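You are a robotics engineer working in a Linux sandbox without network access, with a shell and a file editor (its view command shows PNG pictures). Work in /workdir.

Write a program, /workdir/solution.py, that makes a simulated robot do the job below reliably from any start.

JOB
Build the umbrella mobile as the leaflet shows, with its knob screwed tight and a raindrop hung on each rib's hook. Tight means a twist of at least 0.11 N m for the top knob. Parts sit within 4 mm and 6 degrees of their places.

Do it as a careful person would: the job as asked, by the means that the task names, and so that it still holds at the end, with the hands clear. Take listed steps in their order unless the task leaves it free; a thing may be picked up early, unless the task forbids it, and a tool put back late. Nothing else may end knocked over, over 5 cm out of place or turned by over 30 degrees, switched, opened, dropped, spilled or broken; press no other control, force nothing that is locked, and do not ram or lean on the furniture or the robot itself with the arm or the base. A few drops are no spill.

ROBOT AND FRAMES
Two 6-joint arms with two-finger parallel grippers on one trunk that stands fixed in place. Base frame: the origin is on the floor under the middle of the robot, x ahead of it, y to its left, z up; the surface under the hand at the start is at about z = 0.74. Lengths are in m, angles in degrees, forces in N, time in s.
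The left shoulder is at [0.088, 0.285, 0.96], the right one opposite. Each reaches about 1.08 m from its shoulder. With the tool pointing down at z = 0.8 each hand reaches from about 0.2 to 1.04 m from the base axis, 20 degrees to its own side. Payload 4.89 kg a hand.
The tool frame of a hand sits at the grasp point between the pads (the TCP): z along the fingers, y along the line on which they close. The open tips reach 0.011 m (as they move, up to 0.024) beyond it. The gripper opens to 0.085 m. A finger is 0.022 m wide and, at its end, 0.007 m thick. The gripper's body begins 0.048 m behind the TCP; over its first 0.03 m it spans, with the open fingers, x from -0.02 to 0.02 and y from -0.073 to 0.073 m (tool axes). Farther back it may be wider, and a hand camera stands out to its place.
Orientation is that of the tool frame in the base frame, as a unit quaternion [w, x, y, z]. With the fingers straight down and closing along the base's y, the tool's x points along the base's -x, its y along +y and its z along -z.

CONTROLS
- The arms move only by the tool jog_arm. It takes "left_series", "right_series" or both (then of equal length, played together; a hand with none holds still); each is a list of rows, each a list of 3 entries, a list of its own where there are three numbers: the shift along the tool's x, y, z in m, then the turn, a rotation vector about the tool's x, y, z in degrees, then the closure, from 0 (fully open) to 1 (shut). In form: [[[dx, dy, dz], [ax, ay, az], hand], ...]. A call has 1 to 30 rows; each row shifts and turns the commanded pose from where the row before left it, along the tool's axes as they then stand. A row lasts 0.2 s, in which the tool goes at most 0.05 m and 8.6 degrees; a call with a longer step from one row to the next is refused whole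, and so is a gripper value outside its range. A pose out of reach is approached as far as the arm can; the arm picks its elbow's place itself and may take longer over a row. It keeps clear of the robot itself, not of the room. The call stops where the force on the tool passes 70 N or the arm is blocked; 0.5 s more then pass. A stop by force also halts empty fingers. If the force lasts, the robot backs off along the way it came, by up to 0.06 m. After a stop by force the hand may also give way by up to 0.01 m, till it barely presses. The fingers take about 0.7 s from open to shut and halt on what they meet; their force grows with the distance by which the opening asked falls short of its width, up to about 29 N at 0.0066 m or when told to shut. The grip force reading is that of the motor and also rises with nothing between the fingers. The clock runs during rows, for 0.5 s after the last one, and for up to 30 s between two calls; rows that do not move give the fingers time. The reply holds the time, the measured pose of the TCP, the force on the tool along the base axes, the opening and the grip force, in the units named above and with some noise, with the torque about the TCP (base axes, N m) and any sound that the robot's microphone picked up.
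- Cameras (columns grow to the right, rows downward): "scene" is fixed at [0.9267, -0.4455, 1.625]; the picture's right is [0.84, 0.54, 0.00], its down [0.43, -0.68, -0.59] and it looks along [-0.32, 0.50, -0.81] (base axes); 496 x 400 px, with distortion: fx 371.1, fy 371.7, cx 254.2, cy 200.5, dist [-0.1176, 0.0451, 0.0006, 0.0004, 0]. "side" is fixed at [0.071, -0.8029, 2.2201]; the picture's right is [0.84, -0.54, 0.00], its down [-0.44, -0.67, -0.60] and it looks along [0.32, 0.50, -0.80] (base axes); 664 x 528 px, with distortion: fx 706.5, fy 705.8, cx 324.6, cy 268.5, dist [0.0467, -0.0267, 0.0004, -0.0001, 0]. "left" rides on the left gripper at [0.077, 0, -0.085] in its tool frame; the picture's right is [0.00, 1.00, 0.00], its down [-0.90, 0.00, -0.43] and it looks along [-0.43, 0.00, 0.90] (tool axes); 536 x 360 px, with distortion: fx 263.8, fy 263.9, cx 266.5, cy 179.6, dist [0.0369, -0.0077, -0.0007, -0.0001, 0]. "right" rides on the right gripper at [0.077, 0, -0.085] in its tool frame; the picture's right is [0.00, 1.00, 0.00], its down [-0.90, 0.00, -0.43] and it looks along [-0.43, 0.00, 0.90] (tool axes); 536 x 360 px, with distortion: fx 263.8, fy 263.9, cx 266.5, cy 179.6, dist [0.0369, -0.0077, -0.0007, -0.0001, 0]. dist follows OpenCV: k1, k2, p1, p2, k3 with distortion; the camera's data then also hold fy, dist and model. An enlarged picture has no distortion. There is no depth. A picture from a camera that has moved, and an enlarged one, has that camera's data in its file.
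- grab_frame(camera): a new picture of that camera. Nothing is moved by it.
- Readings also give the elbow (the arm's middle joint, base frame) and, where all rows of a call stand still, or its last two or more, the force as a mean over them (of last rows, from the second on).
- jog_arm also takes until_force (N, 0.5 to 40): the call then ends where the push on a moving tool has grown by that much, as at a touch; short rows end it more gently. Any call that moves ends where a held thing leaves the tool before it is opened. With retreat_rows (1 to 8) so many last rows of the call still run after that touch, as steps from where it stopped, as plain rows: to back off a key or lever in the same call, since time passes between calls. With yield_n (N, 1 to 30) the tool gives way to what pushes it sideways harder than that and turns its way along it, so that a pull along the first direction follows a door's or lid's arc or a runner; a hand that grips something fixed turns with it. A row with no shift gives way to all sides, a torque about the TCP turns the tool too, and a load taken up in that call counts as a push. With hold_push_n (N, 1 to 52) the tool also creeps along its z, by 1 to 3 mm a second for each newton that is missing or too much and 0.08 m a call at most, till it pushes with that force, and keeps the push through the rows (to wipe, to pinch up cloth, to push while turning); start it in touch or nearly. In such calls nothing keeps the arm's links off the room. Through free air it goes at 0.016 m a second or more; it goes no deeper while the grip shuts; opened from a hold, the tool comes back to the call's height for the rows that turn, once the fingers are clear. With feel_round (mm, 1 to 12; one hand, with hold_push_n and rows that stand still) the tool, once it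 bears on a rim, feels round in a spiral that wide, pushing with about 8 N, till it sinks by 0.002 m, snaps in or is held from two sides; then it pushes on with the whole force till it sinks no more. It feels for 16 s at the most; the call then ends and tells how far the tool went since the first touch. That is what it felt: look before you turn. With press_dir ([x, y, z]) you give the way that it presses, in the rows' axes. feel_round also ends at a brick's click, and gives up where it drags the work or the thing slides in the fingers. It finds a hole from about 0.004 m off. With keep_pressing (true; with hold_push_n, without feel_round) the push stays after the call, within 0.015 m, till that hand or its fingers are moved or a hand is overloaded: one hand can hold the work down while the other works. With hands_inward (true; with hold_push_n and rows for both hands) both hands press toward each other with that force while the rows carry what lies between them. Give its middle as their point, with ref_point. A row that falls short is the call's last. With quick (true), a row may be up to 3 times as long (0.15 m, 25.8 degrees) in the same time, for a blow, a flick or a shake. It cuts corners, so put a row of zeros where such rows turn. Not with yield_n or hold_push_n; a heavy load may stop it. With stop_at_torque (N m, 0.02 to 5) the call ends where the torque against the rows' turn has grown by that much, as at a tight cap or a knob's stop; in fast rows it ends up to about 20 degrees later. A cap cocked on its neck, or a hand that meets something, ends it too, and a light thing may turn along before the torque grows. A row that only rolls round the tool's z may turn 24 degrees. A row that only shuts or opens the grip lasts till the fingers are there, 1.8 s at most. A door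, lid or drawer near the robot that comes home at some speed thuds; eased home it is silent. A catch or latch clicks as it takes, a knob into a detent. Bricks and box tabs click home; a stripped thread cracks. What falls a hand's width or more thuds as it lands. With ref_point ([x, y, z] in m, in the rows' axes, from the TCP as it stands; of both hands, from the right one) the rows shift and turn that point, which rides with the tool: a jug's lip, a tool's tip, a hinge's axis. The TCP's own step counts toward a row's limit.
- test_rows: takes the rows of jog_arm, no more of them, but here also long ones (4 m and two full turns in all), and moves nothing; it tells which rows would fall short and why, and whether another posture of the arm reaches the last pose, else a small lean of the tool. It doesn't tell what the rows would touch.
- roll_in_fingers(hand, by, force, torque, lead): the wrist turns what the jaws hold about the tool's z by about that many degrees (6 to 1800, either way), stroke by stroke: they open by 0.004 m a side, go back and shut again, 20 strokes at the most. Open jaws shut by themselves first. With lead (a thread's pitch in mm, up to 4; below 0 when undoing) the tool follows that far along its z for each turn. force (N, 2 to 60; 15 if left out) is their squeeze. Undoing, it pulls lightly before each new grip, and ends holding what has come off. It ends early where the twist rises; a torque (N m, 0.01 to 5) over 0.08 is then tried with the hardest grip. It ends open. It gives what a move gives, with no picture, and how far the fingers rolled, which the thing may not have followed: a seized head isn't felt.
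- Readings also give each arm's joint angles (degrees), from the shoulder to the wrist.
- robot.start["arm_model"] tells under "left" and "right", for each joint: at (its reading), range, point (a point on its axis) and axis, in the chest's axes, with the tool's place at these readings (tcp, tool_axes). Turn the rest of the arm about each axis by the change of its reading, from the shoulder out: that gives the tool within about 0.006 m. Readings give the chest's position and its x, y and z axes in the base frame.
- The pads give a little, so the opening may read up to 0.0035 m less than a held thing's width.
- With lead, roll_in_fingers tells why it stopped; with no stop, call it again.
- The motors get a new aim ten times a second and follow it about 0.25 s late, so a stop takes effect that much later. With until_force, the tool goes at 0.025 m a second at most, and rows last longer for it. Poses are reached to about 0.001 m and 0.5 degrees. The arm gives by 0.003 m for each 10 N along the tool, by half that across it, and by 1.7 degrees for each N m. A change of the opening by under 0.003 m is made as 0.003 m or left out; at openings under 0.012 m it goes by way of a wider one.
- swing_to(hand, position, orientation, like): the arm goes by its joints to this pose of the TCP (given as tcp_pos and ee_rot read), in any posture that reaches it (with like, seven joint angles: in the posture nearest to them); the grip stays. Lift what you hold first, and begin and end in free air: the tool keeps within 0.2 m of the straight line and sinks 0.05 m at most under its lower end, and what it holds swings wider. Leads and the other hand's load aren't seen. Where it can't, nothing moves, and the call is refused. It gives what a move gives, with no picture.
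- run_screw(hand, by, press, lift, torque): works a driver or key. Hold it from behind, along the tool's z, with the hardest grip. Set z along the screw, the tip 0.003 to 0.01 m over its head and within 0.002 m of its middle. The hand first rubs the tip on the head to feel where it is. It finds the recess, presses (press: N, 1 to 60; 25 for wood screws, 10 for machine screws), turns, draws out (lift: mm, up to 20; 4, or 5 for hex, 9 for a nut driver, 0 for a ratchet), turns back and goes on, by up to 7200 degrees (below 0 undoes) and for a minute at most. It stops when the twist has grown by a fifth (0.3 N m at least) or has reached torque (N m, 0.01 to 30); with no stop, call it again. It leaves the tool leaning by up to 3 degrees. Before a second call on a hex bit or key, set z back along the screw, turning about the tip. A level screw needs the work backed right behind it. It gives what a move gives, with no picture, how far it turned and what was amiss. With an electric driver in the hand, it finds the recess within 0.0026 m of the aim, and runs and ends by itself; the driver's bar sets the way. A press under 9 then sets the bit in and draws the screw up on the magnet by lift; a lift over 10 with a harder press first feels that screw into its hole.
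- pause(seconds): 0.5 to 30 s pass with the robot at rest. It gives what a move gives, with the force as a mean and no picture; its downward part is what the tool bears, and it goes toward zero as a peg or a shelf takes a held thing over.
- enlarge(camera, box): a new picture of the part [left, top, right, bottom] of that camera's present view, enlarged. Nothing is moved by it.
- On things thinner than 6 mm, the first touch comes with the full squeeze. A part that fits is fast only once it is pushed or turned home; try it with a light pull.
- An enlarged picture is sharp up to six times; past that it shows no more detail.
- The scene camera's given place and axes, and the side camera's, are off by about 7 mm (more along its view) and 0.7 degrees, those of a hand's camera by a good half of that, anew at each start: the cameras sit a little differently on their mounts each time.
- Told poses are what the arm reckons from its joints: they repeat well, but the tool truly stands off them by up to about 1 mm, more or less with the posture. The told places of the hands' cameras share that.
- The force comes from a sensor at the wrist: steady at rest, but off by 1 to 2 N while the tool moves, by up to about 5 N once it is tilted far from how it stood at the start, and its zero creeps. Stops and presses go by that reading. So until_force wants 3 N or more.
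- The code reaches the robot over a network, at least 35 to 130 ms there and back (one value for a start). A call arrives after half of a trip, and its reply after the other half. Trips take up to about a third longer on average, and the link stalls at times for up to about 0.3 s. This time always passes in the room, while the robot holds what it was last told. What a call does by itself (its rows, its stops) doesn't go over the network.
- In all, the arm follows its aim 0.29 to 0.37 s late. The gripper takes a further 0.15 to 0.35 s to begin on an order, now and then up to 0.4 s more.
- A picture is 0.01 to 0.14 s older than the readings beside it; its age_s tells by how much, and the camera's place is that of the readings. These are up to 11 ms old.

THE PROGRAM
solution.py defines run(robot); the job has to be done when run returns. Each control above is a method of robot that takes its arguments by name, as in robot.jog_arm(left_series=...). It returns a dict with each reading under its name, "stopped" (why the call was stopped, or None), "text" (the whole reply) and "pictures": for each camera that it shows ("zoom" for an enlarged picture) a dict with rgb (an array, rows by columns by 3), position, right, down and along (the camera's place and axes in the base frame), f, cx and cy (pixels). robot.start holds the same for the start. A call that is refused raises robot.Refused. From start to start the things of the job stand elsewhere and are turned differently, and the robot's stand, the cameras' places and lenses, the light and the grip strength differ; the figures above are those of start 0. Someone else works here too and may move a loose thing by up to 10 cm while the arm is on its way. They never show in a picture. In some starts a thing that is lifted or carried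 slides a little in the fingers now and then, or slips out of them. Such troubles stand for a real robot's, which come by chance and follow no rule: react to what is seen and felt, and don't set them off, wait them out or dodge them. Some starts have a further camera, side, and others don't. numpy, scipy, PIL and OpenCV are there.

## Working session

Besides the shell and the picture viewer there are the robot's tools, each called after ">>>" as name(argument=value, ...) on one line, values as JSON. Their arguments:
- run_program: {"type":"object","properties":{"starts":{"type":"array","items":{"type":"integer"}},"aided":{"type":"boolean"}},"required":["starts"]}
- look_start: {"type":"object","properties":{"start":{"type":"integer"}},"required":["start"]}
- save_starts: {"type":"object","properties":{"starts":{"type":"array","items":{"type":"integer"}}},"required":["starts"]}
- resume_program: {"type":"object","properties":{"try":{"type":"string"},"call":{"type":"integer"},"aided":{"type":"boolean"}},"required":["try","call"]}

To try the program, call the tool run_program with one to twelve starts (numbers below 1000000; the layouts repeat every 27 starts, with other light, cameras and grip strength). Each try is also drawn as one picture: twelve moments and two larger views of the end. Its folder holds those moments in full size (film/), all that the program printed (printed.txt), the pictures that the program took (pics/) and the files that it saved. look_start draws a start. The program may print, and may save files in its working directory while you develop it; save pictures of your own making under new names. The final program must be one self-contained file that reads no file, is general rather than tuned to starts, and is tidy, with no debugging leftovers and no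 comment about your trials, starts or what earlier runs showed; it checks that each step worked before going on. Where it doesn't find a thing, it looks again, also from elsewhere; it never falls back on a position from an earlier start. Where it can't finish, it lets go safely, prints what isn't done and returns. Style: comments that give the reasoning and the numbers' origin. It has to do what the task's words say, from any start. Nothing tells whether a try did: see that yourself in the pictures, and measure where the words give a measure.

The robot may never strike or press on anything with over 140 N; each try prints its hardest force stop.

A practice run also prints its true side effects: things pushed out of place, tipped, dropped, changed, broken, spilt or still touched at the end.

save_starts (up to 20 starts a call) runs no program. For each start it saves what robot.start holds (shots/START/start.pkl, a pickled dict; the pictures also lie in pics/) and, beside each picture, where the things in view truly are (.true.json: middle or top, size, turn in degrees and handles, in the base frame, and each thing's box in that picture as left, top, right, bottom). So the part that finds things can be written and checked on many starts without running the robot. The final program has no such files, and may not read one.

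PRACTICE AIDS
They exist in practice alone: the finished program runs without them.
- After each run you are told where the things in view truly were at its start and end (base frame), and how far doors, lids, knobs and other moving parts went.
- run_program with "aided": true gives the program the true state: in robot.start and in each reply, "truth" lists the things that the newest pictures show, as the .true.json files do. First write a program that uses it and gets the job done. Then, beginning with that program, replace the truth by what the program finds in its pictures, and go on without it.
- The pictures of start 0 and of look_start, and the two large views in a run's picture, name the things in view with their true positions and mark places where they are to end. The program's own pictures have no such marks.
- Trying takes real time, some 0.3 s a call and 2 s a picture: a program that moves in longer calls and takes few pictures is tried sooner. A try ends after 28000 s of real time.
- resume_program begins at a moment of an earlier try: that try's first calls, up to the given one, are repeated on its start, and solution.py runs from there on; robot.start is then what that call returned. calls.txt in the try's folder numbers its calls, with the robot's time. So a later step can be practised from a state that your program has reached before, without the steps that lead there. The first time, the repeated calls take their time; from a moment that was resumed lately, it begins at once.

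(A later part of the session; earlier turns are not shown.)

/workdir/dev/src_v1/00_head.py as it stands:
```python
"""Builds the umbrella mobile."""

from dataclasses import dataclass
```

```bash
cd /workdir && ls && wc -l src/*.py dev/*.py && for s in 27 29 30 32 34 37; do echo "=== $s"; grep -n -i "mast" runs/017_start$s/log.txt | head -50; done
```

```text
build.py
dev
pics
runs
shots
solution.py
src
start0
v
    16 src/00_head.py
    90 src/10_frames.py
   292 src/20_vision.py
   222 src/30_parts.py
   133 src/35_grips.py
   173 src/40_arm.py
   302 src/50_bench.py
   466 src/60_job.py
    58 dev/cal0.py
    25 dev/cal1.py
     8 dev/cal2.py
    21 dev/ex1.py
    36 dev/ex2.py
    54 dev/ex_lib.py
    59 dev/hooks.py
    16 dev/mont.py
    13 dev/rep.py
    12 dev/show.py
    16 dev/stat.py
     5 dev/sub.py
    10 dev/t.py
    49 dev/tools.py
    39 dev/tools_v1.py
    26 dev/x1.py
    15 dev/x2.py
  2156 total
=== 27
40:c123 p33 t247 == checkpoint mast stored
42:c128 p34 t257 gripped mast 10 10 [ 0.1 -0.1  0.7]
43:c133 p36 t264 inspect mast [-1.51  0.28 -1.   -0.01  1.84 -0.  ] [0.74 0.65 0.58 0.27]
45:c139 p37 t276 felt mast 6 [0. 0. 0. 0. 0. 0.] True [-0.17 -0.55 23.76] [0.3 0.  1.4]
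46:c143 p37 t281 felt mast 6 (1.1, 0, 0, 0, 0, 0) True [-0.29 -0.47 23.75] [0.3 0.  1.9]
47:c147 p37 t287 felt mast 6 (-1.1, 0, 0, 0, 0, 0) True [ 0.03  1.43 23.57] [ 0.5 -0.2  1.5]
48:c151 p37 t292 felt mast 6 (0, 1.1, 0, 0, 0, 0) True [-1.46  0.71 23.72] [ 0.5 -0.1  1.3]
49:c155 p37 t299 felt mast 6 (0, -1.1, 0, 0, 0, 0) True [ 2.08  0.17 -0.18] [0.3 0.  1.3]
50:c159 p38 t304 confirm mast left [0.97 0.41] [[0.64]] 1
=== 29
43:c127 p35 t263 == checkpoint mast stored
45:c132 p36 t274 gripped mast 10.1 10 [0.2 0.  0. ]
46:c137 p38 t282 inspect mast [ 0.36  0.37 -0.88  0.03 -1.42  0.  ] [0.5  0.51 0.7  0.46]
48:c143 p39 t294 felt mast 6 [0. 0. 0. 0. 0. 0.] True [ 0.05 -0.2  23.91] [0.7 0.  0.1]
49:c148 p39 t301 felt mast 6 (1.1, 0, 0, 0, 0, 0) True [ 0.26 -1.08 23.8 ] [ 0.3 -0.2 -0.4]
50:c153 p39 t308 felt mast 6 (-1.1, 0, 0, 0, 0, 0) True [-0.91  2.11 23.84] [ 0.6 -0.2 -0.3]
51:c158 p39 t314 felt mast 6 (0, 1.1, 0, 0, 0, 0) True [-1.41  0.87 23.85] [-0.5  1.2 -0.4]
52:c163 p39 t321 felt mast 6 (0, -1.1, 0, 0, 0, 0) True [ 0.41  0.25 23.8 ] [ 0.4  0.  -0.4]
53:c164 p39 t323 TROUBLE the mast did not go home
54:c169 p41 t330 inspect mast [ 0.03 -0.35  0.99  0.28  1.72  0.  ] [0.54 0.59 0.73 0.32]
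56:c175 p42 t342 felt mast 6 [0. 0. 0. 0. 0. 0.] True [-0.93 -0.11 22.7 ] [0.2 0.2 0.2]
57:c180 p42 t349 felt mast 6 (1.1, 0, 0, 0, 0, 0) True [ 0.35 -1.87 22.71] [0.4 0.3 0.2]
58:c185 p42 t355 felt mast 6 (-1.1, 0, 0, 0, 0, 0) True [ 0.41  0.6  22.7 ] [ 0.5 -0.5  0.7]
59:c190 p42 t362 felt mast 6 (0, 1.1, 0, 0, 0, 0) True [-2.21 -0.99 22.71] [0.2 0.4 0.7]
60:c193 p42 t366 felt mast 6 (0, -1.1, 0, 0, 0, 0) True [ 0.54  0.22 22.7 ] [0.9 0.4 0.2]
61:c196 p42 t370 felt mast 6 (0, 0, 0, 0, 0, 8) True [-0.4  -0.12 22.7 ] [0.2 0.  0.8]
62:c199 p42 t375 felt mast 6 (0, 0, 0, 0, 0, -8) True [ 0.13  0.18 22.8 ] [0.7 0.3 0.1]
63:c204 p42 t382 felt mast 6 (0, 0, 0, 0, 0, 16) True [ 0.01  0.24 22.5 ] [-0.3  0.2 -0.3]
64:c209 p42 t389 felt mast 6 (0, 0, 0, 0, 0, -16) True [-0.1   0.52 22.7 ] [-0.2 -0.7  0.8]
65:c214 p42 t397 felt mast 6 (0, 0, 0, 0, 0, 23) True [-0.98 -0.55 22.6 ] [0.  0.5 0.5]
66:c218 p42 t403 felt mast 6 (0, 0, 0, 0, 0, -23) True [-0.42 -0.34 22.6 ] [ 0.5 -1.   0.5]
67:c222 p42 t410 felt mast 6 (0, 0, 0, 0, 0, 30) True [-0.52 -0.38 22.4 ] [0.6 0.8 0.3]
68:c226 p42 t416 felt mast 6 (np.float64(2.2), np.float64(0.0), 0, 0, 0, 0) True [-0.62 -2.44 22.51] [0.3 0.1 0.1]
69:c229 p42 t420 felt mast 6 (np.float64(1.5556349186104048), np.float64(1.5556349186104046), 0, 0, 0, 0) True [-1.88 -1.3  22.51] [0.7 0.6 0.3]
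70:c234 p42 t427 felt mast 6 (np.float64(1.3471114790620887e-16), np.float64(2.2), 0, 0, 0, 0) True [-3.09  0.28 22.5 ] [-0.2 -0.2  0.6]
71:c237 p42 t431 felt mast 6 (np.float64(-1.5556349186104046), np.float64(1.5556349186104048), 0, 0, 0, 0) True [-2.34  1.72 22.29] [ 0.5 -0.7 -0.1]
72:c241 p42 t437 felt mast 6 (np.float64(-2.2), np.float64(2.6942229581241775e-16), 0, 0, 0, 0) True [-0.11  2.32 22.29] [ 0.1 -0.2  0.3]
73:c246 p42 t444 felt mast 6 (np.float64(-1.555634918610405), np.float64(-1.5556349186104046), 0, 0, 0, 0) True [ 1.01  1.87 22.19] [0.1 0.2 0.6]
74:c250 p42 t449 felt mast 6 (np.float64(-4.0413344371862655e-16), np.float64(-2.2), 0, 0, 0, 0) True [ 1.27  0.27 22.  ] [0.4 0.4 0.1]
75:c255 p42 t456 felt mast 6 (np.float64(1.5556349186104044), np.float64(-1.555634918610405), 0, 0, 0, 0) True [ 0.83 -2.02 22.11] [0.6 0.  0.5]
76:c256 p42 t457 TROUBLE the mast did not go home
77:c261 p44 t465 inspect mast [-1.47  0.02  0.64 -0.01  5.82  0.  ] [0.58 0.65 0.73 0.3 ]
79:c267 p45 t476 felt mast 6 [0. 0. 0. 0. 0. 0.] True [-3.54  0.77 21.64] [ 0.5  0.5 -0.2]
80:c272 p45 t483 felt mast 6 (1.1, 0, 0, 0, 0, 0) True [-4.06 -0.39 21.49] [ 1.2 -0.1 -0.4]
81:c276 p45 t489 felt mast 6 (-1.1, 0, 0, 0, 0, 0) True [-3.48  1.75 21.74] [ 0.9 -0.4  0.4]
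82:c281 p45 t496 felt mast 6 (0, 1.1, 0, 0, 0, 0) True [-5.14  0.28 21.28] [ 1.3 -0.3  0.1]
83:c286 p45 t503 felt mast 6 (0, -1.1, 0, 0, 0, 0) True [-2.86  1.   21.51] [ 1.4 -0.1 -0.4]
84:c290 p45 t508 felt mast 6 (0, 0, 0, 0, 0, 8) True [-3.98 -0.04 21.5 ] [ 1.2 -0.6  0.1]
85:c294 p45 t514 felt mast 6 (0, 0, 0, 0, 0, -8) True [-2.76  1.58 21.61] [0.2 0.  0.4]
86:c299 p45 t521 felt mast 6 (0, 0, 0, 0, 0, 16) True [-2.77 -1.3  21.53] [ 0.4  0.1 -0.6]
87:c303 p45 t528 felt mast 6 (0, 0, 0, 0, 0, -16) True [-3.07  1.57 21.58] [ 0.7  0.3 -0.8]
88:c308 p45 t535 felt mast 6 (0, 0, 0, 0, 0, 23) True [-3.84 -1.81 21.22] [ 0.2 -0.4  0.4]
89:c313 p45 t543 felt mast 6 (0, 0, 0, 0, 0, -23) True [-2.1   0.42 21.38] [ 1.1  0.1 -0.2]
90:c317 p45 t550 felt mast 6 (0, 0, 0, 0, 0, 30) True [-2.9  -1.47 21.31] [ 1.  -0.2  0. ]
91:c322 p45 t558 felt mast 6 (np.float64(2.2), np.float64(0.0), 0, 0, 0, 0) True [-3.68 -2.5  21.14] [ 1.1  0.5 -0.1]
92:c325 p45 t562 felt mast 6 (np.float64(1.5556349186104048), np.float64(1.5556349186104046), 0, 0, 0, 0) True [-4.29 -1.35 20.87] [ 0.7  0.2 -0.3]
93:c329 p45 t568 felt mast 6 (np.float64(1.3471114790620887e-16), np.float64(2.2), 0, 0, 0, 0) True [-4.99  0.63 20.69] [ 1.4 -0.1  0. ]
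94:c332 p45 t572 felt mast 6 (np.float64(-1.5556349186104046), np.float64(1.5556349186104048), 0, 0, 0, 0) True [-4.3   1.94 20.75] [ 0.5  0.5 -1. ]
95:c336 p45 t577 felt mast 6 (np.float64(-2.2), np.float64(2.6942229581241775e-16), 0, 0, 0, 0) True [-2.6   2.78 21.02] [ 0.5 -0.7 -0.3]
96:c339 p45 t582 felt mast 6 (np.float64(-1.555634918610405), np.float64(-1.5556349186104046), 0, 0, 0, 0) True [-0.69  2.2  21.12] [ 0.3  0.2 -0.5]
=== 30
41:c126 p33 t251 == checkpoint mast stored
43:c133 p34 t265 gripped mast 9.9 10 [0.4 0.3 0.1]
44:c138 p36 t273 inspect mast [-3.14  0.99 -1.94 -0.18  0.08 -0.  ] [0.67 0.68 0.71 0.33]
46:c144 p37 t284 felt mast 6 [0. 0. 0. 0. 0. 0.] True [-0.65  0.32  4.65] [0.7 0.5 0.8]
47:c145 p37 t286 felt mast 12 [0. 0. 0. 0. 0. 0.] True [-0.46  0.68  3.95] [0.4 1.1 0.2]
48:c149 p38 t291 confirm mast left [0.78 0.02] [[0.63]] 1
=== 32
42:c129 p33 t252 == checkpoint mast stored
44:c134 p34 t264 gripped mast 9.9 10 [-0.2 -0.3  1.3]
45:c139 p36 t272 inspect mast [ 0.53 -0.19 -0.43  0.   -1.87 -0.  ] [0.66 0.41 0.62 0.17]
47:c145 p37 t283 felt mast 6 [0. 0. 0. 0. 0. 0.] True [ 0.72 -0.13 23.35] [ 0.8 -0.5  1.8]
48:c150 p37 t289 felt mast 6 (1.1, 0, 0, 0, 0, 0) True [ 0.84 -1.21 23.24] [-0.3  0.5  1.7]
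49:c155 p37 t296 felt mast 6 (-1.1, 0, 0, 0, 0, 0) True [ 1.36  0.81 23.13] [-0.6 -0.8  1.6]
50:c159 p37 t301 felt mast 6 (0, 1.1, 0, 0, 0, 0) True [-0.07  0.64 23.27] [0.2 0.4 1.4]
51:c163 p37 t306 felt mast 6 (0, -1.1, 0, 0, 0, 0) True [ 2.15  0.04 23.4 ] [-0.4  0.1  1.7]
52:c164 p37 t308 TROUBLE the mast did not go home
53:c169 p39 t315 inspect mast [ 0.59 -0.45  0.38  0.05  0.68 -0.  ] [0.65 0.38 0.68 0.21]
55:c175 p40 t326 felt mast 6 [0. 0. 0. 0. 0. 0.] True [-0.3  -0.53 22.79] [ 0.4 -0.8  1.1]
56:c178 p40 t330 felt mast 6 (1.1, 0, 0, 0, 0, 0) True [-0.15 -1.46 23.09] [ 0.  -0.4  1.2]
57:c183 p40 t336 felt mast 6 (-1.1, 0, 0, 0, 0, 0) True [-0.64  1.42 22.8 ] [ 0.2 -0.3  2.5]
58:c187 p40 t342 felt mast 6 (0, 1.1, 0, 0, 0, 0) True [-0.16  0.24 22.79] [0.  0.1 1.4]
59:c191 p40 t347 felt mast 6 (0, -1.1, 0, 0, 0, 0) True [ 2.04 -0.5  22.74] [-1.2 -0.8  1.4]
60:c196 p40 t353 felt mast 6 (0, 0, 0, 0, 0, 8) True [ 0.68 -0.75 22.77] [-0.5 -0.6  1.6]
61:c201 p40 t360 felt mast 6 (0, 0, 0, 0, 0, -8) True [-0.68  0.07 22.8 ] [0.  0.1 0.9]
62:c205 p40 t366 felt mast 6 (0, 0, 0, 0, 0, 16) True [ 0.53  0.04 22.78] [0.3 0.5 1.6]
63:c209 p40 t372 felt mast 6 (0, 0, 0, 0, 0, -16) True [-0.2  -1.1  22.69] [-0.7  0.   1.4]
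64:c214 p40 t379 felt mast 6 (0, 0, 0, 0, 0, 23) True [ 0.35 -0.37 22.78] [-0.6 -0.5  1.3]
65:c217 p40 t384 felt mast 6 (0, 0, 0, 0, 0, -23) True [ 0.49 -0.38 22.58] [ 0.  -0.5  1.7]
66:c220 p40 t389 felt mast 6 (0, 0, 0, 0, 0, 30) True [ 0.13  0.36 22.78] [-0.1 -0.4  2.1]
67:c224 p40 t395 felt mast 6 (np.float64(2.2), np.float64(0.0), 0, 0, 0, 0) True [-0.43 -2.08 22.39] [-0.7 -0.1  1.4]
68:c228 p40 t400 felt mast 6 (np.float64(1.5556349186104048), np.float64(1.5556349186104046), 0, 0, 0, 0) True [-1.31 -1.65 22.61] [ 0.3 -0.4  1.2]
69:c233 p40 t407 felt mast 6 (np.float64(1.3471114790620887e-16), np.float64(2.2), 0, 0, 0, 0) True [-1.71 -0.41 22.72] [0.6 0.8 1.1]
70:c237 p40 t412 felt mast 6 (np.float64(-1.5556349186104046), np.float64(1.5556349186104048), 0, 0, 0, 0) True [-1.39  0.91 22.72] [0.6 0.7 1.4]
71:c241 p40 t417 felt mast 6 (np.float64(-2.2), np.float64(2.6942229581241775e-16), 0, 0, 0, 0) True [-0.38  2.03 22.7 ] [-0.1 -0.8  1.9]
72:c246 p40 t424 felt mast 6 (np.float64(-1.555634918610405), np.float64(-1.5556349186104046), 0, 0, 0, 0) True [ 1.98  1.42 22.55] [-0.7  0.5  1.5]
73:c249 p40 t428 felt mast 6 (np.float64(-4.0413344371862655e-16), np.float64(-2.2), 0, 0, 0, 0) True [ 2.33 -0.38 22.44] [ 0.  -0.6  2.1]
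74:c253 p40 t433 felt mast 6 (np.float64(1.5556349186104044), np.float64(-1.555634918610405), 0, 0, 0, 0) True [ 0.95 -1.69 22.36] [ 0.1 -0.3  1.5]
75:c254 p40 t434 TROUBLE the mast did not go home
76:c259 p42 t441 inspect mast [ 1.5  -0.08  1.8  -0.03  2.63 -0.  ] [0.6  0.13 0.62 0.14]
78:c264 p43 t451 felt mast 6 [0. 0. 0. 0. 0. 0.] True [-1.35  0.47 20.62] [0.2 0.3 2.1]
79:c269 p43 t458 felt mast 6 (1.1, 0, 0, 0, 0, 0) True [-0.57 -1.22 20.73] [ 0.5 -0.8  2.1]
80:c273 p43 t463 felt mast 6 (-1.1, 0, 0, 0, 0, 0) True [-1.22  1.24 20.52] [-0.2 -0.5  1.1]
81:c277 p43 t468 felt mast 6 (0, 1.1, 0, 0, 0, 0) True [-1.73  0.15 20.51] [ 0.1 -0.6  0.8]
82:c281 p43 t474 felt mast 6 (0, -1.1, 0, 0, 0, 0) True [-0.22  0.38 20.45] [ 0.4 -0.7  1.3]
83:c285 p43 t479 felt mast 6 (0, 0, 0, 0, 0, 8) True [-1.01  0.23 20.42] [-0.2 -0.8  2.3]
84:c288 p43 t483 felt mast 6 (0, 0, 0, 0, 0, -8) True [-0.57 -0.44 20.63] [ 0.4 -0.1  1.4]
85:c293 p43 t490 felt mast 6 (0, 0, 0, 0, 0, 16) True [-0.23  0.24 20.64] [ 0.1 -0.2  1.7]
86:c296 p43 t495 felt mast 6 (0, 0, 0, 0, 0, -16) True [-0.8  -0.64 20.73] [-0.9 -0.5  2.2]
87:c301 p43 t503 felt mast 6 (0, 0, 0, 0, 0, 23) True [-0.08  1.29 20.55] [ 0.4 -0.7  0.8]
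88:c305 p43 t509 felt mast 6 (0, 0, 0, 0, 0, -23) True [-0.72 -1.35 20.63] [0.5 0.  1.3]
89:c308 p43 t514 felt mast 6 (0, 0, 0, 0, 0, 30) True [ 0.17  0.85 20.46] [-0.1 -0.2  2. ]
90:c313 p43 t522 felt mast 6 (np.float64(2.2), np.float64(0.0), 0, 0, 0, 0) True [-1.57 -2.35 20.3 ] [0.7 0.4 1.3]
91:c317 p43 t527 felt mast 6 (np.float64(1.5556349186104048), np.float64(1.5556349186104046), 0, 0, 0, 0) True [-2.48 -1.42 20.08] [ 0.2 -0.1  1.5]
92:c322 p43 t534 felt mast 6 (np.float64(1.3471114790620887e-16), np.float64(2.2), 0, 0, 0, 0) True [-3.41  0.28 20.26] [ 0.5 -1.   1.6]
93:c327 p43 t540 felt mast 6 (np.float64(-1.5556349186104046), np.float64(1.5556349186104048), 0, 0, 0, 0) True [-2.72  1.93 20.29] [ 1.3 -0.8  0.9]
94:c331 p43 t546 felt mast 6 (np.float64(-2.2), np.float64(2.6942229581241775e-16), 0, 0, 0, 0) True [-0.9   2.42 20.33] [ 0.2 -0.9  1.1]
95:c336 p43 t553 felt mast 6 (np.float64(-1.555634918610405), np.float64(-1.5556349186104046), 0, 0, 0, 0) True [ 1.31  1.68 20.29] [ 0.8 -0.4  1. ]
=== 34
43:c131 p35 t265 == checkpoint mast stored
45:c137 p36 t276 gripped mast 9.9 10 [-0.3  0.2  0.4]
46:c142 p38 t284 inspect mast [-1.47  1.05  1.03  0.12 -0.93  0.  ] [0.67 0.46 0.74 0.33]
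48:c146 p39 t293 felt mast 6 [0. 0. 0. 0. 0. 0.] True [ 0.18  0.32 24.34] [-1.1  0.1 -0.3]
49:c150 p39 t298 felt mast 6 (1.1, 0, 0, 0, 0, 0) True [-0.64 -0.68 24.25] [ 0.2 -0.2 -0.2]
50:c155 p39 t305 felt mast 6 (-1.1, 0, 0, 0, 0, 0) True [-0.14  2.19 24.36] [-0.5  0.8  0.4]
51:c158 p39 t309 felt mast 6 (0, 1.1, 0, 0, 0, 0) True [-1.28 -0.12 24.17] [0.1 0.9 1. ]
52:c163 p39 t316 felt mast 6 (0, -1.1, 0, 0, 0, 0) True [ 0.01  0.23 24.45] [0.3 0.7 0.8]
53:c164 p39 t317 TROUBLE the mast did not go home
54:c169 p41 t324 inspect mast [ 0.13 -0.18  0.33  0.13  1.54  0.  ] [0.58 0.54 0.75 0.43]
56:c175 p42 t337 felt mast 6 [0. 0. 0. 0. 0. 0.] True [-1.77  0.18  2.49] [-1.2  0.9  0.8]
57:c176 p42 t338 felt mast 12 [0. 0. 0. 0. 0. 0.] True [-2.27  0.48  2.38] [-0.5 -0.1  0.4]
58:c180 p43 t344 confirm mast left [0.86 0.16] [[0.62]] 1
=== 37
49:c167 p44 t326 == checkpoint mast stored
51:c174 p45 t340 gripped mast 9.9 10 [-0.6  0.3  0.8]
52:c179 p47 t348 inspect mast [-1.21  0.25  0.51  0.27 -1.89 -0.  ] [0.64 0.6  0.79 0.37]
54:c184 p48 t357 felt mast 6 [0. 0. 0. 0. 0. 0.] True [ 0.96  0.66 22.35] [-0.2  0.1  0.6]
55:c187 p48 t361 felt mast 6 (1.1, 0, 0, 0, 0, 0) True [ 0.4  -1.32 22.38] [-0.3  0.2  1. ]
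56:c191 p48 t366 felt mast 6 (-1.1, 0, 0, 0, 0, 0) True [ 1.52  1.79 22.32] [0.  0.1 0.6]
57:c196 p48 t373 felt mast 6 (0, 1.1, 0, 0, 0, 0) True [-0.6   1.5  22.28] [0.1 0.1 1.1]
58:c201 p48 t379 felt mast 6 (0, -1.1, 0, 0, 0, 0) True [ 1.52  0.94 22.33] [ 0.3 -0.1  1.1]
59:c202 p48 t380 TROUBLE the mast did not go home
60:c207 p50 t387 inspect mast [-0.42  0.05  0.39 -0.57  2.27  0.  ] [0.61 0.59 0.79 0.33]
62:c213 p51 t398 felt mast 6 [0. 0. 0. 0. 0. 0.] True [ 0.16 -0.27 21.98] [-0.6 -0.2  0.8]
63:c218 p51 t404 felt mast 6 (1.1, 0, 0, 0, 0, 0) True [ 0.73 -0.84 21.69] [-0.2  0.   0.8]
64:c222 p51 t409 felt mast 6 (-1.1, 0, 0, 0, 0, 0) True [ 0.37  1.49 21.89] [-0.3 -0.3  0.8]
65:c227 p51 t416 felt mast 6 (0, 1.1, 0, 0, 0, 0) True [-1.53 -0.28 21.76] [0.  0.4 0.8]
66:c232 p51 t422 felt mast 6 (0, -1.1, 0, 0, 0, 0) True [ 1.79  0.79 22.1 ] [-0.3  0.   0.7]
67:c236 p51 t428 felt mast 6 (0, 0, 0, 0, 0, 8) True [-0.05  0.36 21.98] [ 0.1 -0.2  1. ]
68:c240 p51 t433 felt mast 6 (0, 0, 0, 0, 0, -8) True [-0.47  0.36 21.87] [ 0.  -0.2  1.2]
69:c244 p51 t439 felt mast 6 (0, 0, 0, 0, 0, 16) True [ 0.59  0.01 21.79] [-0.1 -0.1  1.2]
70:c248 p51 t445 felt mast 6 (0, 0, 0, 0, 0, -16) True [ 0.24  0.79 21.58] [-0.3 -0.1  1.4]
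71:c253 p51 t452 felt mast 6 (0, 0, 0, 0, 0, 23) True [-0.47 -0.77 21.67] [ 0.1 -0.2  0.8]
72:c257 p51 t458 felt mast 6 (0, 0, 0, 0, 0, -23) True [ 0.03  1.14 21.38] [-0.1  0.1  0.8]
73:c262 p51 t466 felt mast 6 (0, 0, 0, 0, 0, 30) True [-0.11 -1.26 21.48] [0.  0.  1.7]
74:c267 p51 t473 felt mast 6 (np.float64(2.2), np.float64(0.0), 0, 0, 0, 0) True [-0.68 -1.83 21.47] [-0.3  0.5  0.6]
75:c271 p51 t479 felt mast 6 (np.float64(1.5556349186104048), np.float64(1.5556349186104046), 0, 0, 0, 0) True [-1.6  -1.34 21.26] [-0.3  0.2  0.7]
76:c275 p51 t484 felt mast 6 (np.float64(1.3471114790620887e-16), np.float64(2.2), 0, 0, 0, 0) True [-1.88 -0.49 21.15] [0.  0.5 0.8]
77:c279 p51 t489 felt mast 6 (np.float64(-1.5556349186104046), np.float64(1.5556349186104048), 0, 0, 0, 0) True [-1.53  1.56 21.26] [0.6 0.2 1. ]
78:c284 p51 t496 felt mast 6 (np.float64(-2.2), np.float64(2.6942229581241775e-16), 0, 0, 0, 0) True [ 0.24  1.78 20.98] [-0.2  0.7  1. ]
79:c289 p51 t502 felt mast 6 (np.float64(-1.555634918610405), np.float64(-1.5556349186104046), 0, 0, 0, 0) True [ 1.94  0.79 20.9 ] [0.3 0.3 0.7]
80:c294 p51 t510 felt mast 6 (np.float64(-4.0413344371862655e-16), np.float64(-2.2), 0, 0, 0, 0) True [ 2.34 -1.1   6.21] [-0.4  0.2  0.9]
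81:c295 p51 t511 felt mast 12 (np.float64(-4.0413344371862655e-16), np.float64(-2.2), 0, 0, 0, 0) True [ 1.85 -0.61  6.  ] [0.1 0.2 0.8]
82:c299 p52 t517 confirm mast left [1.72 1.3 ] [[0.07]] 1
83:c301 p53 t521 confirm mast right [0.58 0.27] [[0.02]] 1
84:c303 p54 t524 confirm mast right [1.5  0.66] [[0.01]] 1
85:c305 p55 t527 confirm mast right [1.32 0.09] [[0.02]] 1
86:c307 p56 t531 confirm mast right [1.35 0.17] [[0.06]] 1
87:c307 p56 t531 TROUBLE the mast does not show in its place
107:c322 p62 t565 locate mast [0.62 0.07 0.77] 0.645 [627.51  67.29 790.11 -30.84 102.22  37.8 ]
124:c328 p65 t580 closer mast [0.69 0.13 0.77] 0.685 [ 624.54   63.72  789.09 -114.08  -40.41  -88.5 ]
125:c328 p65 t580 gather mast 421 2.89 16 [ 19.92 -11.47  79.17 -95.4   25.56 121.42] False
127:c335 p65 t601 gripped mast 15.7 16 [-2.3 -0.6 -0.6]
128:c341 p67 t615 inspect mast [-2.97 -0.16  3.08  2.04 -1.82 -0.28] [0.61 0.81 0.52 0.46]
129:c341 p67 t615 pass mast 78 0.0798 10 [  0.     0.   158.    46.59 173.87   0.  ] -80.3 82.2
130:c347 p67 t635 gripped mast 11.2 10 [ 0.1 -2.   1.6]
131:c354 p69 t650 inspect mast [ 1.5   0.63  0.46  0.31 -2.73 -1.18] [0.64 0.62 0.85 0.35]
133:c358 p70 t658 felt mast 6 [0. 0. 0. 0. 0. 0.] True [ 0.84  0.8  22.14] [0.1 0.  0.9]
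134:c363 p70 t665 felt mast 6 (1.1, 0, 0, 0, 0, 0) True [ 0.05  0.18 22.18] [0.  0.4 0.5]
135:c366 p70 t669 felt mast 6 (-1.1, 0, 0, 0, 0, 0) True [ 1.93 -0.5  21.99] [0.1 0.5 0.8]
136:c371 p70 t675 felt mast 6 (0, 1.1, 0, 0, 0, 0) True [ 1.26  0.65 22.12] [0.3 0.5 1.3]
137:c374 p70 t679 felt mast 6 (0, -1.1, 0, 0, 0, 0) True [ 0.07 -1.17 21.88] [0.4 0.7 1.3]
138:c379 p70 t686 felt mast 6 (0, 0, 0, 0, 0, 8) True [ 0.72 -0.69 21.85] [0.3 0.6 1. ]
```

```bash
cd /workdir && cat src/00_head.py src/10_frames.py src/20_vision.py
```

```text
"""Builds the umbrella mobile in the leaflet's order: ducks and splashes into the base, then mast,
hub, six ribs, cap and knob, and last a raindrop on each rib's hook.

Everything is found in the hands' cameras. The hand on the side of a part's holder fetches it, the
other hand's camera measures how it sits in the fingers, and it is lowered into place by feel and
looked at. A part that has slipped away is sought, pinched however it lies and, if need be, passed
from hand to hand till it is held the right way up.
"""

from dataclasses import dataclass

import cv2
import numpy as np
from scipy import ndimage
from scipy.spatial.transform import Rotation

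MM = 0.001


# ---------------------------------------------------------------------------
# Frames. A pose is a 4 x 4 matrix in metres; angles are in degrees.
# ---------------------------------------------------------------------------

def shift(x=0.0, y=0.0, z=0.0):
    T = np.eye(4)
    T[:3, 3] = x, y, z
    return T


def turn(x=0.0, y=0.0, z=0.0):
    """A turn by the rotation vector (x, y, z)."""
    T = np.eye(4)
    T[:3, :3] = cv2.Rodrigues(np.radians([x, y, z]).astype(float))[0]
    return T


def nudge(v):
    """A small change of pose: three shifts in mm, then three turns in degrees."""
    return shift(*(np.asarray(v[:3]) * MM)) @ turn(*v[3:6])


def as_nudge(T):
    return np.r_[T[:3, 3] / MM, Rotation.from_matrix(T[:3, :3]).as_rotvec(degrees=True)]


def inv(T):
    return np.linalg.inv(T)


def carry(T, points):
    return np.asarray(points, float) @ T[:3, :3].T + T[:3, 3]


def place(T):
    return T[:3, 3].copy()


def yaw_of(T):
    return np.degrees(np.arctan2(T[1, 0], T[0, 0]))


def bearing(v):
    return np.degrees(np.arctan2(v[1], v[0]))


def wrap(angle, period=360.0):
    return (angle + period / 2) % period - period / 2


def upright(p, yaw):
    return shift(*p) @ turn(z=yaw)


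def unit(v):
    return v / np.maximum(np.linalg.norm(v, axis=-1, keepdims=True), 1e-12)


def framed(origin, y, z):
    """The pose at origin with this y axis and its z axis as near to the given one as can be."""
    T = shift(*origin)
    x = unit(np.cross(y, z))
    T[:3, :3] = np.c_[x, unit(y), np.cross(x, unit(y))]
    return T


def at(x=0.0, y=0.0, z=0.0):
    """A shift in mm."""
    return shift(x * MM, y * MM, z * MM)


def raised(T, mm):
    return at(z=mm) @ T


def at_height(T, z):
    return shift(z=z - T[2, 3]) @ T


def about(point, T):
    """The turn T, made about this point."""
    return shift(*point) @ T @ shift(*-np.asarray(point))


def gap(A, B):
    """How far two poses are apart, in mm and in degrees."""
    return np.linalg.norm(as_nudge(inv(A) @ B).reshape(2, 3), axis=1)


# ---------------------------------------------------------------------------
# Vision. Every part has a face of one colour and a known outline. The outline
# is laid into the picture, the nearest border of that colour is sought along
# each normal, and the pose is solved for by least squares.
# ---------------------------------------------------------------------------

class View:
    """An enlarged, hence undistorted, picture with the camera's pose."""

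    def __init__(self, picture, offset, mount):
        axes = np.array([picture[k] for k in ("right", "down", "along")], float).T
        self.told = shift(*picture["position"])
        self.told[:3, :3] = Rotation.from_matrix(axes).as_matrix()
        self.pose = offset @ self.told @ mount
        self.back = inv(self.pose)
        self.f = float(picture["f"])
        self.centre = np.array([picture["cx"], picture["cy"]], float)
        self.rgb = cv2.GaussianBlur(np.asarray(picture["rgb"], np.float32), (0, 0), 0.7)
        self.size = np.array(self.rgb.shape[1::-1])

    def pixels(self, points):
        """Where points, given in the camera's frame, lie in the picture."""
        return self.centre + self.f * points[..., :2] / np.maximum(points[..., 2:], 0.01)

    def project(self, points):
        return self.pixels(carry(self.back, points))

    def shows(self, pixels, margin=2):
        return np.all((pixels >= margin) & (pixels <= self.size - 1 - margin), axis=-1)

    def under(self, image, points):
        """What an image of this picture's size holds where these points lie."""
        u, v = np.moveaxis(np.clip(self.project(points) + 0.5, 0, self.size - 1).astype(int), -1, 0)
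        return image[v, u]

    def covered(self, points, spacing):
        """The pixels that a body covers, given as points on its surface this far (mm) apart."""
        mask = np.zeros(self.size[::-1], np.uint8)
        pixels = self.project(points)
        u, v = np.round(pixels[self.shows(pixels, 0)]).astype(int).T
        mask[v, u] = 1
        reach = int(spacing * MM * self.f / max(np.median(carry(self.back, points)[:, 2]), 0.1)) + 1
        return cv2.dilate(mask, np.ones((2 * reach + 1, 2 * reach + 1), np.uint8)) > 0

    def colours(self, pixels):
        return cv2.remap(self.rgb, pixels.astype(np.float32), None, cv2.INTER_LINEAR,
                         borderMode=cv2.BORDER_REPLICATE)


def tint(rgb):
    """Red and blue against green, which shade leaves alone, and the brightness; all as logs."""
    r, g, b = np.moveaxis(np.log(rgb + 12.0), -1, 0)
    return np.stack([r - g, b - g, (r + g + b) / 3], -1)


class Paint:
    """A colour, as ranges of red against green, blue against green and blue against red."""

    def __init__(self, rg=(-9, 9), bg=(-9, 9), br=(-9, 9)):
        self.low, self.high = np.array([rg, bg, br], float).T

    def member(self, rgb):
        t = tint(rgb)
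        t[..., 2] = t[..., 1] - t[..., 0]
        return np.clip(0.5 + np.minimum(t - self.low, self.high - t).min(-1) / 0.12, 0, 1)

    def likeness(self, lines):
        """As member, narrowed to the tone that the inner halves of these lines have in this light."""
        like, t = self.member(lines), tint(lines)
        half = lines.shape[1] // 2
        inner = t[:, :half][like[:, :half] > 0.5]
        if len(inner) < 10:
            return 0 * like
        return like * np.exp(-0.5 * np.sum(((t - np.median(inner, 0)) / [0.25, 0.25, 0.7]) ** 2, -1))


class Outline:
    """Points along the border of a face, with the border's direction and the way out of the face."""

    def __init__(self, points, along, outward, paint):
        self.points, self.along, self.outward, self.paint = points, along, outward, paint

    def seen_from(self, eye):
        return self


def flat_outline(corners, frame, paint, spacing=1.5, hole=False, skip=()):
    """The outline of a polygon (mm) in the x-y plane of frame, less the sides named in skip."""
    corners = np.asarray(corners, float)
    ends = np.roll(corners, -1, axis=0)
    area = np.sum(corners[:, 0] * ends[:, 1] - corners[:, 1] * ends[:, 0])
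    side = np.sign(area) * (-1 if hole else 1)
    points, along = [], []
    for i, (a, b) in enumerate(zip(corners, ends)):
        n = 0 if i in skip else int(round(np.linalg.norm(b - a) / spacing))
        for s in (np.arange(n) + 0.5) / max(n, 1):
            points.append([*(a + s * (b - a)) * MM, 0])
            along.append([*unit(b - a), 0])
    along = np.array(along)
    outward = side * np.cross(along, [0, 0, 1])
    R = frame[:3, :3]
    return Outline(carry(frame, points), along @ R.T, outward @ R.T, paint)


def joined(*outlines):
    fields = [np.concatenate([getattr(o, k) for o in outlines]) for k in ("points", "along", "outward")]
    return Outline(*fields, outlines[0].paint)


class Slab:
    """A part with two parallel faces. The one toward the camera is the one seen."""

    def __init__(self, back, front, normal):
        self.faces, self.normal, self.paint = (back, front), np.array(normal), front.paint
        self.points = np.concatenate([back.points, front.points])

    def seen_from(self, eye):
        return self.faces[int((eye - self.points.mean(0)) @ self.normal > 0)]


class Silhouette:
    """A convex body, given by its corners (mm). Its outline depends on where it is seen from."""

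    def __init__(self, corners, paint, spacing=1.0, bore=None, behind=False):
        self.points, self.paint, self.spacing = np.asarray(corners, float) * MM, paint, spacing * MM
        self.bore = bore                    # the outline of a hole in the underside: it tells which way is up
        self.sign = -1 if behind else 1     # behind: the paint is not the body's, but that of what it hides

    def seen_from(self, eye):
        middle = self.points.mean(0)
        ahead = unit(middle - eye)
        across = np.linalg.svd(ahead[None])[2][1:]
        rays = self.points - eye
        flat = 1000 * (rays @ across.T) / (rays @ ahead)[:, None]
        rim = self.points[cv2.convexHull(flat.astype(np.float32), returnPoints=False)[:, 0]]
        sides = np.roll(rim, -1, axis=0) - rim
        lengths = np.linalg.norm(sides, axis=1)
        ends = np.cumsum(lengths)
        walked = np.arange(0, ends[-1], self.spacing)
        i = np.searchsorted(ends, walked)
        along = unit(sides)[i]
        points = rim[i] + along * (walked - ends[i] + lengths[i])[:, None]
        outward = unit(np.cross(along, points - eye))
        outward *= self.sign * np.sign(np.sum(outward * (points - middle), axis=1))[:, None]
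        outline = Outline(points, along, outward, self.paint)
        return joined(outline, self.bore) if self.bore and ahead[2] > 0.3 else outline


def normals_in_picture(view, T, outline):
    """An outline's pixels and outward normals; T is the part's pose in the camera's frame."""
    at = view.pixels(carry(T, outline.points))
    along = unit(view.pixels(carry(T, outline.points + 1e-4 * outline.along)) - at)
    out = view.pixels(carry(T, outline.points + 1e-4 * outline.outward)) - at
    normal = along[:, ::-1] * [1, -1]
    return at, normal * np.sign(np.sum(normal * out, axis=1))[:, None]


def find_borders(view, at, normal, paint, reach):
    """How far out along each normal the paint ends (pixels), and how clearly (0 to 1)."""
    steps = np.arange(-reach - 5, reach + 6)
    line = at[:, None] + steps[None, :, None] * normal[:, None]
    side = normal[:, None, ::-1] * [1, -1]
    rgb = (view.colours(line) + view.colours(line + side) + view.colours(line - side)) / 3
    like = paint.likeness(rgb) * view.shows(line)
    slope = np.linalg.norm(rgb[:, 2:] - rgb[:, :-2], axis=-1)
    contrast = slope / (np.linalg.norm(rgb[:, 1:-1], axis=-1) + 30)
    k = np.arange(5, len(steps) - 5)
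    here, before, after = slope[:, k - 1], slope[:, k - 2], slope[:, k]
    inside = np.maximum(like[:, k - 2], like[:, k - 3])
    outside = np.minimum(like[:, k + 2], like[:, k + 3])
    # A step of 12 % over two pixels is well above the grain and counts in full.
    score = np.minimum(contrast[:, k - 1] / 0.12, 1) * np.maximum(inside - 0.8 * outside, 0)
    score *= (here >= before) & (here > after) & view.shows(line[:, k + 3])
    best = np.argmax(score * np.exp(-0.5 * (steps[k] / (0.8 * reach)) ** 2), axis=1)
    pick = np.arange(len(at)), best
    bend = np.minimum(before[pick] - 2 * here[pick] + after[pick], -1e-6)
    return steps[k][best] + np.clip(0.5 * (before[pick] - after[pick]) / bend, -0.5, 0.5), score[pick]


def fit(sights, poses, spread, reaches=(6, 3, 1.5, 0.8), start=None):
    """Fits outlines to pictures.

    sights lists (view, outline) pairs; poses(x) gives, for each, the part's pose in the
    camera's frame. spread says how far each unknown may lie from zero, reaches how far
    (mm) borders are sought in each round. Returns x and, for each sight, the share of
    the outline that was found where x puts it.
    """
    spread = np.asarray(spread, float)
    x = np.zeros(len(spread)) if start is None else np.array(start, float)
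    for reach in reaches:
        found = []
        for (view, model), T in zip(sights, poses(x)):
            outline = model.seen_from(place(inv(T)))
            at, normal = normals_in_picture(view, T, outline)
            scale = view.f * MM / max(np.median(carry(T, outline.points)[:, 2]), 0.02)
            offset, score = find_borders(view, at, normal, outline.paint, int(max(reach * scale, 3)))
            found.append((view, outline.points, at + offset[:, None] * normal, normal, score, scale))

        def misses(x):
            return [np.sum((view.pixels(carry(T, points)) - border) * normal, axis=1)
                    for (view, points, border, normal, _, _), T in zip(found, poses(x))]

        for tight in (1.0, 0.6, 0.35, 0.35):
            miss = misses(x)
            # Points far off are other edges and get no say. Neighbours share their errors,
            # so a point is trusted to about a pixel only, not to the tenth that it repeats to.
            weight = np.concatenate([s[4] / (1 + (m / max(0.5 * tight * reach * s[5], 0.7)) ** 2) ** 2
                                     for s, m in zip(found, miss)])
            miss = np.concatenate(miss)
            J = np.stack([np.concatenate(misses(x + 1e-3 * e)) - miss for e in np.eye(len(x))], 1) / 1e-3
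            H = J.T @ (weight[:, None] * J) + np.diag(spread ** -2)
            x = x - np.linalg.solve(H, J.T @ (weight * miss) + x / spread ** 2)
    shares = [np.mean((s[4] > 0.25) & (np.abs(m) < max(0.25 * s[5], 1.0))) for s, m in zip(found, misses(x))]
    return x, np.array(shares)


def refit(views, models, T, spread, reaches=(5, 2.5, 1.2, 0.8), start=None, within=None):
    """The pose near T at which the models best fit the views, and the shares found, view by model.

    spread holds how far it may shift (mm) and turn (degrees), in T's axes; zero holds it fixed.
    within gives each model's pose in T, and start a first guess at the change.
    """
    free = np.flatnonzero(spread)
    within = [np.eye(4)] * len(models) if within is None else within

    def moved(x):
        return T @ nudge(np.eye(6)[:, free] @ x)

    def poses(x):
        now = moved(x)
        return [view.back @ now @ inner for view in views for inner in within]

    x, shares = fit([(view, model) for view in views for model in models], poses,
                    np.asarray(spread)[free], reaches, None if start is None else np.asarray(start)[free])
    return moved(x), shares.reshape(len(views), -1)


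def search(view, patches, level, around, half, cell, yaws):
    """Where a level pattern of coloured patches best matches the picture, with no first guess.

    patches lists (paint, height in mm over level, corners in mm). The picture is laid flat at
    each patch's height, in cells of the given size up to half from around. A patch scores by its
    paint inside it, less that in a band round it. Returns the best pose and its score (up to 1).
    """
    n = int(half / cell)
    grid = np.stack(np.meshgrid(*[np.arange(-n, n + 1) * cell] * 2), -1) + around[:2]
    maps = []
    for paint, height, _ in patches:
        at = view.project(np.dstack([grid, np.full(grid.shape[:2], level + height * MM)]))
        maps.append((paint.member(view.colours(at)) * view.shows(at)).astype(np.float32))
    k = int(max(np.linalg.norm(corners, axis=1).max() for _, _, corners in patches) * MM / cell) + 5
    best = (None, -1.0)
    for yaw in yaws:
        score = 0
        for flat, (_, _, corners) in zip(maps, patches):
            inside = np.zeros((2 * k + 1, 2 * k + 1), np.uint8)
            turned = corners @ turn(z=yaw)[:2, :2].T * MM / cell + k
            cv2.fillPoly(inside, [np.round(turned * 16).astype(np.int32)], 1, shift=4)
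            band = cv2.dilate(inside, np.ones((7, 7), np.uint8)) - inside
            stencil = (inside / inside.sum() - band / band.sum()).astype(np.float32)
            score = score + cv2.filter2D(flat, -1, stencil, borderType=cv2.BORDER_CONSTANT) / len(patches)
        if score.max() > best[1]:
            best = upright([*grid[np.unravel_index(score.argmax(), score.shape)], level], yaw), score.max()
    return best


def match(views, masks, probes, weights, around, rng, keep=40):
    """Poses, in any attitude, that lay a part on the masks of all views at once, best first.

    probes are points of the part, with weights above zero, and points just off it, with weights
    below. Random poses around the given place are scored, and the best ones climb on in ever
    smaller random steps.
    """
    middle = probes[weights > 0].mean(0)

    def score(R, p):
        points = (probes - middle) @ R.transpose(0, 2, 1) + p[:, None]
        return sum(view.under(mask, points) @ weights for view, mask in zip(views, masks)) / len(views)

    R, p = Rotation.random(4000, random_state=rng).as_matrix(), around + rng.normal(0, 7 * MM, (4000, 3))
    best = np.argsort(-score(R, p))[:keep]
    R, p = R[best], p[best]
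    for step in np.geomspace(1, 0.15, 16):
        change = rng.normal(0, step, (keep, 40, 6)) * (np.arange(40) > 0)[:, None]
        turns = Rotation.from_rotvec(15 * change[..., 3:].reshape(-1, 3), degrees=True).as_matrix()
        R, p = turns @ np.repeat(R, 40, axis=0), (p[:, None] + 5 * MM * change[..., :3]).reshape(-1, 3)
        scores = score(R, p)
        best = 40 * np.arange(keep) + scores.reshape(keep, 40).argmax(1)
        R, p = R[best], p[best]
    return [(scores[best[i]], framed(p[i], R[i, :, 1], R[i, :, 2]) @ shift(*-middle)) for i in np.argsort(-scores[best])]
```

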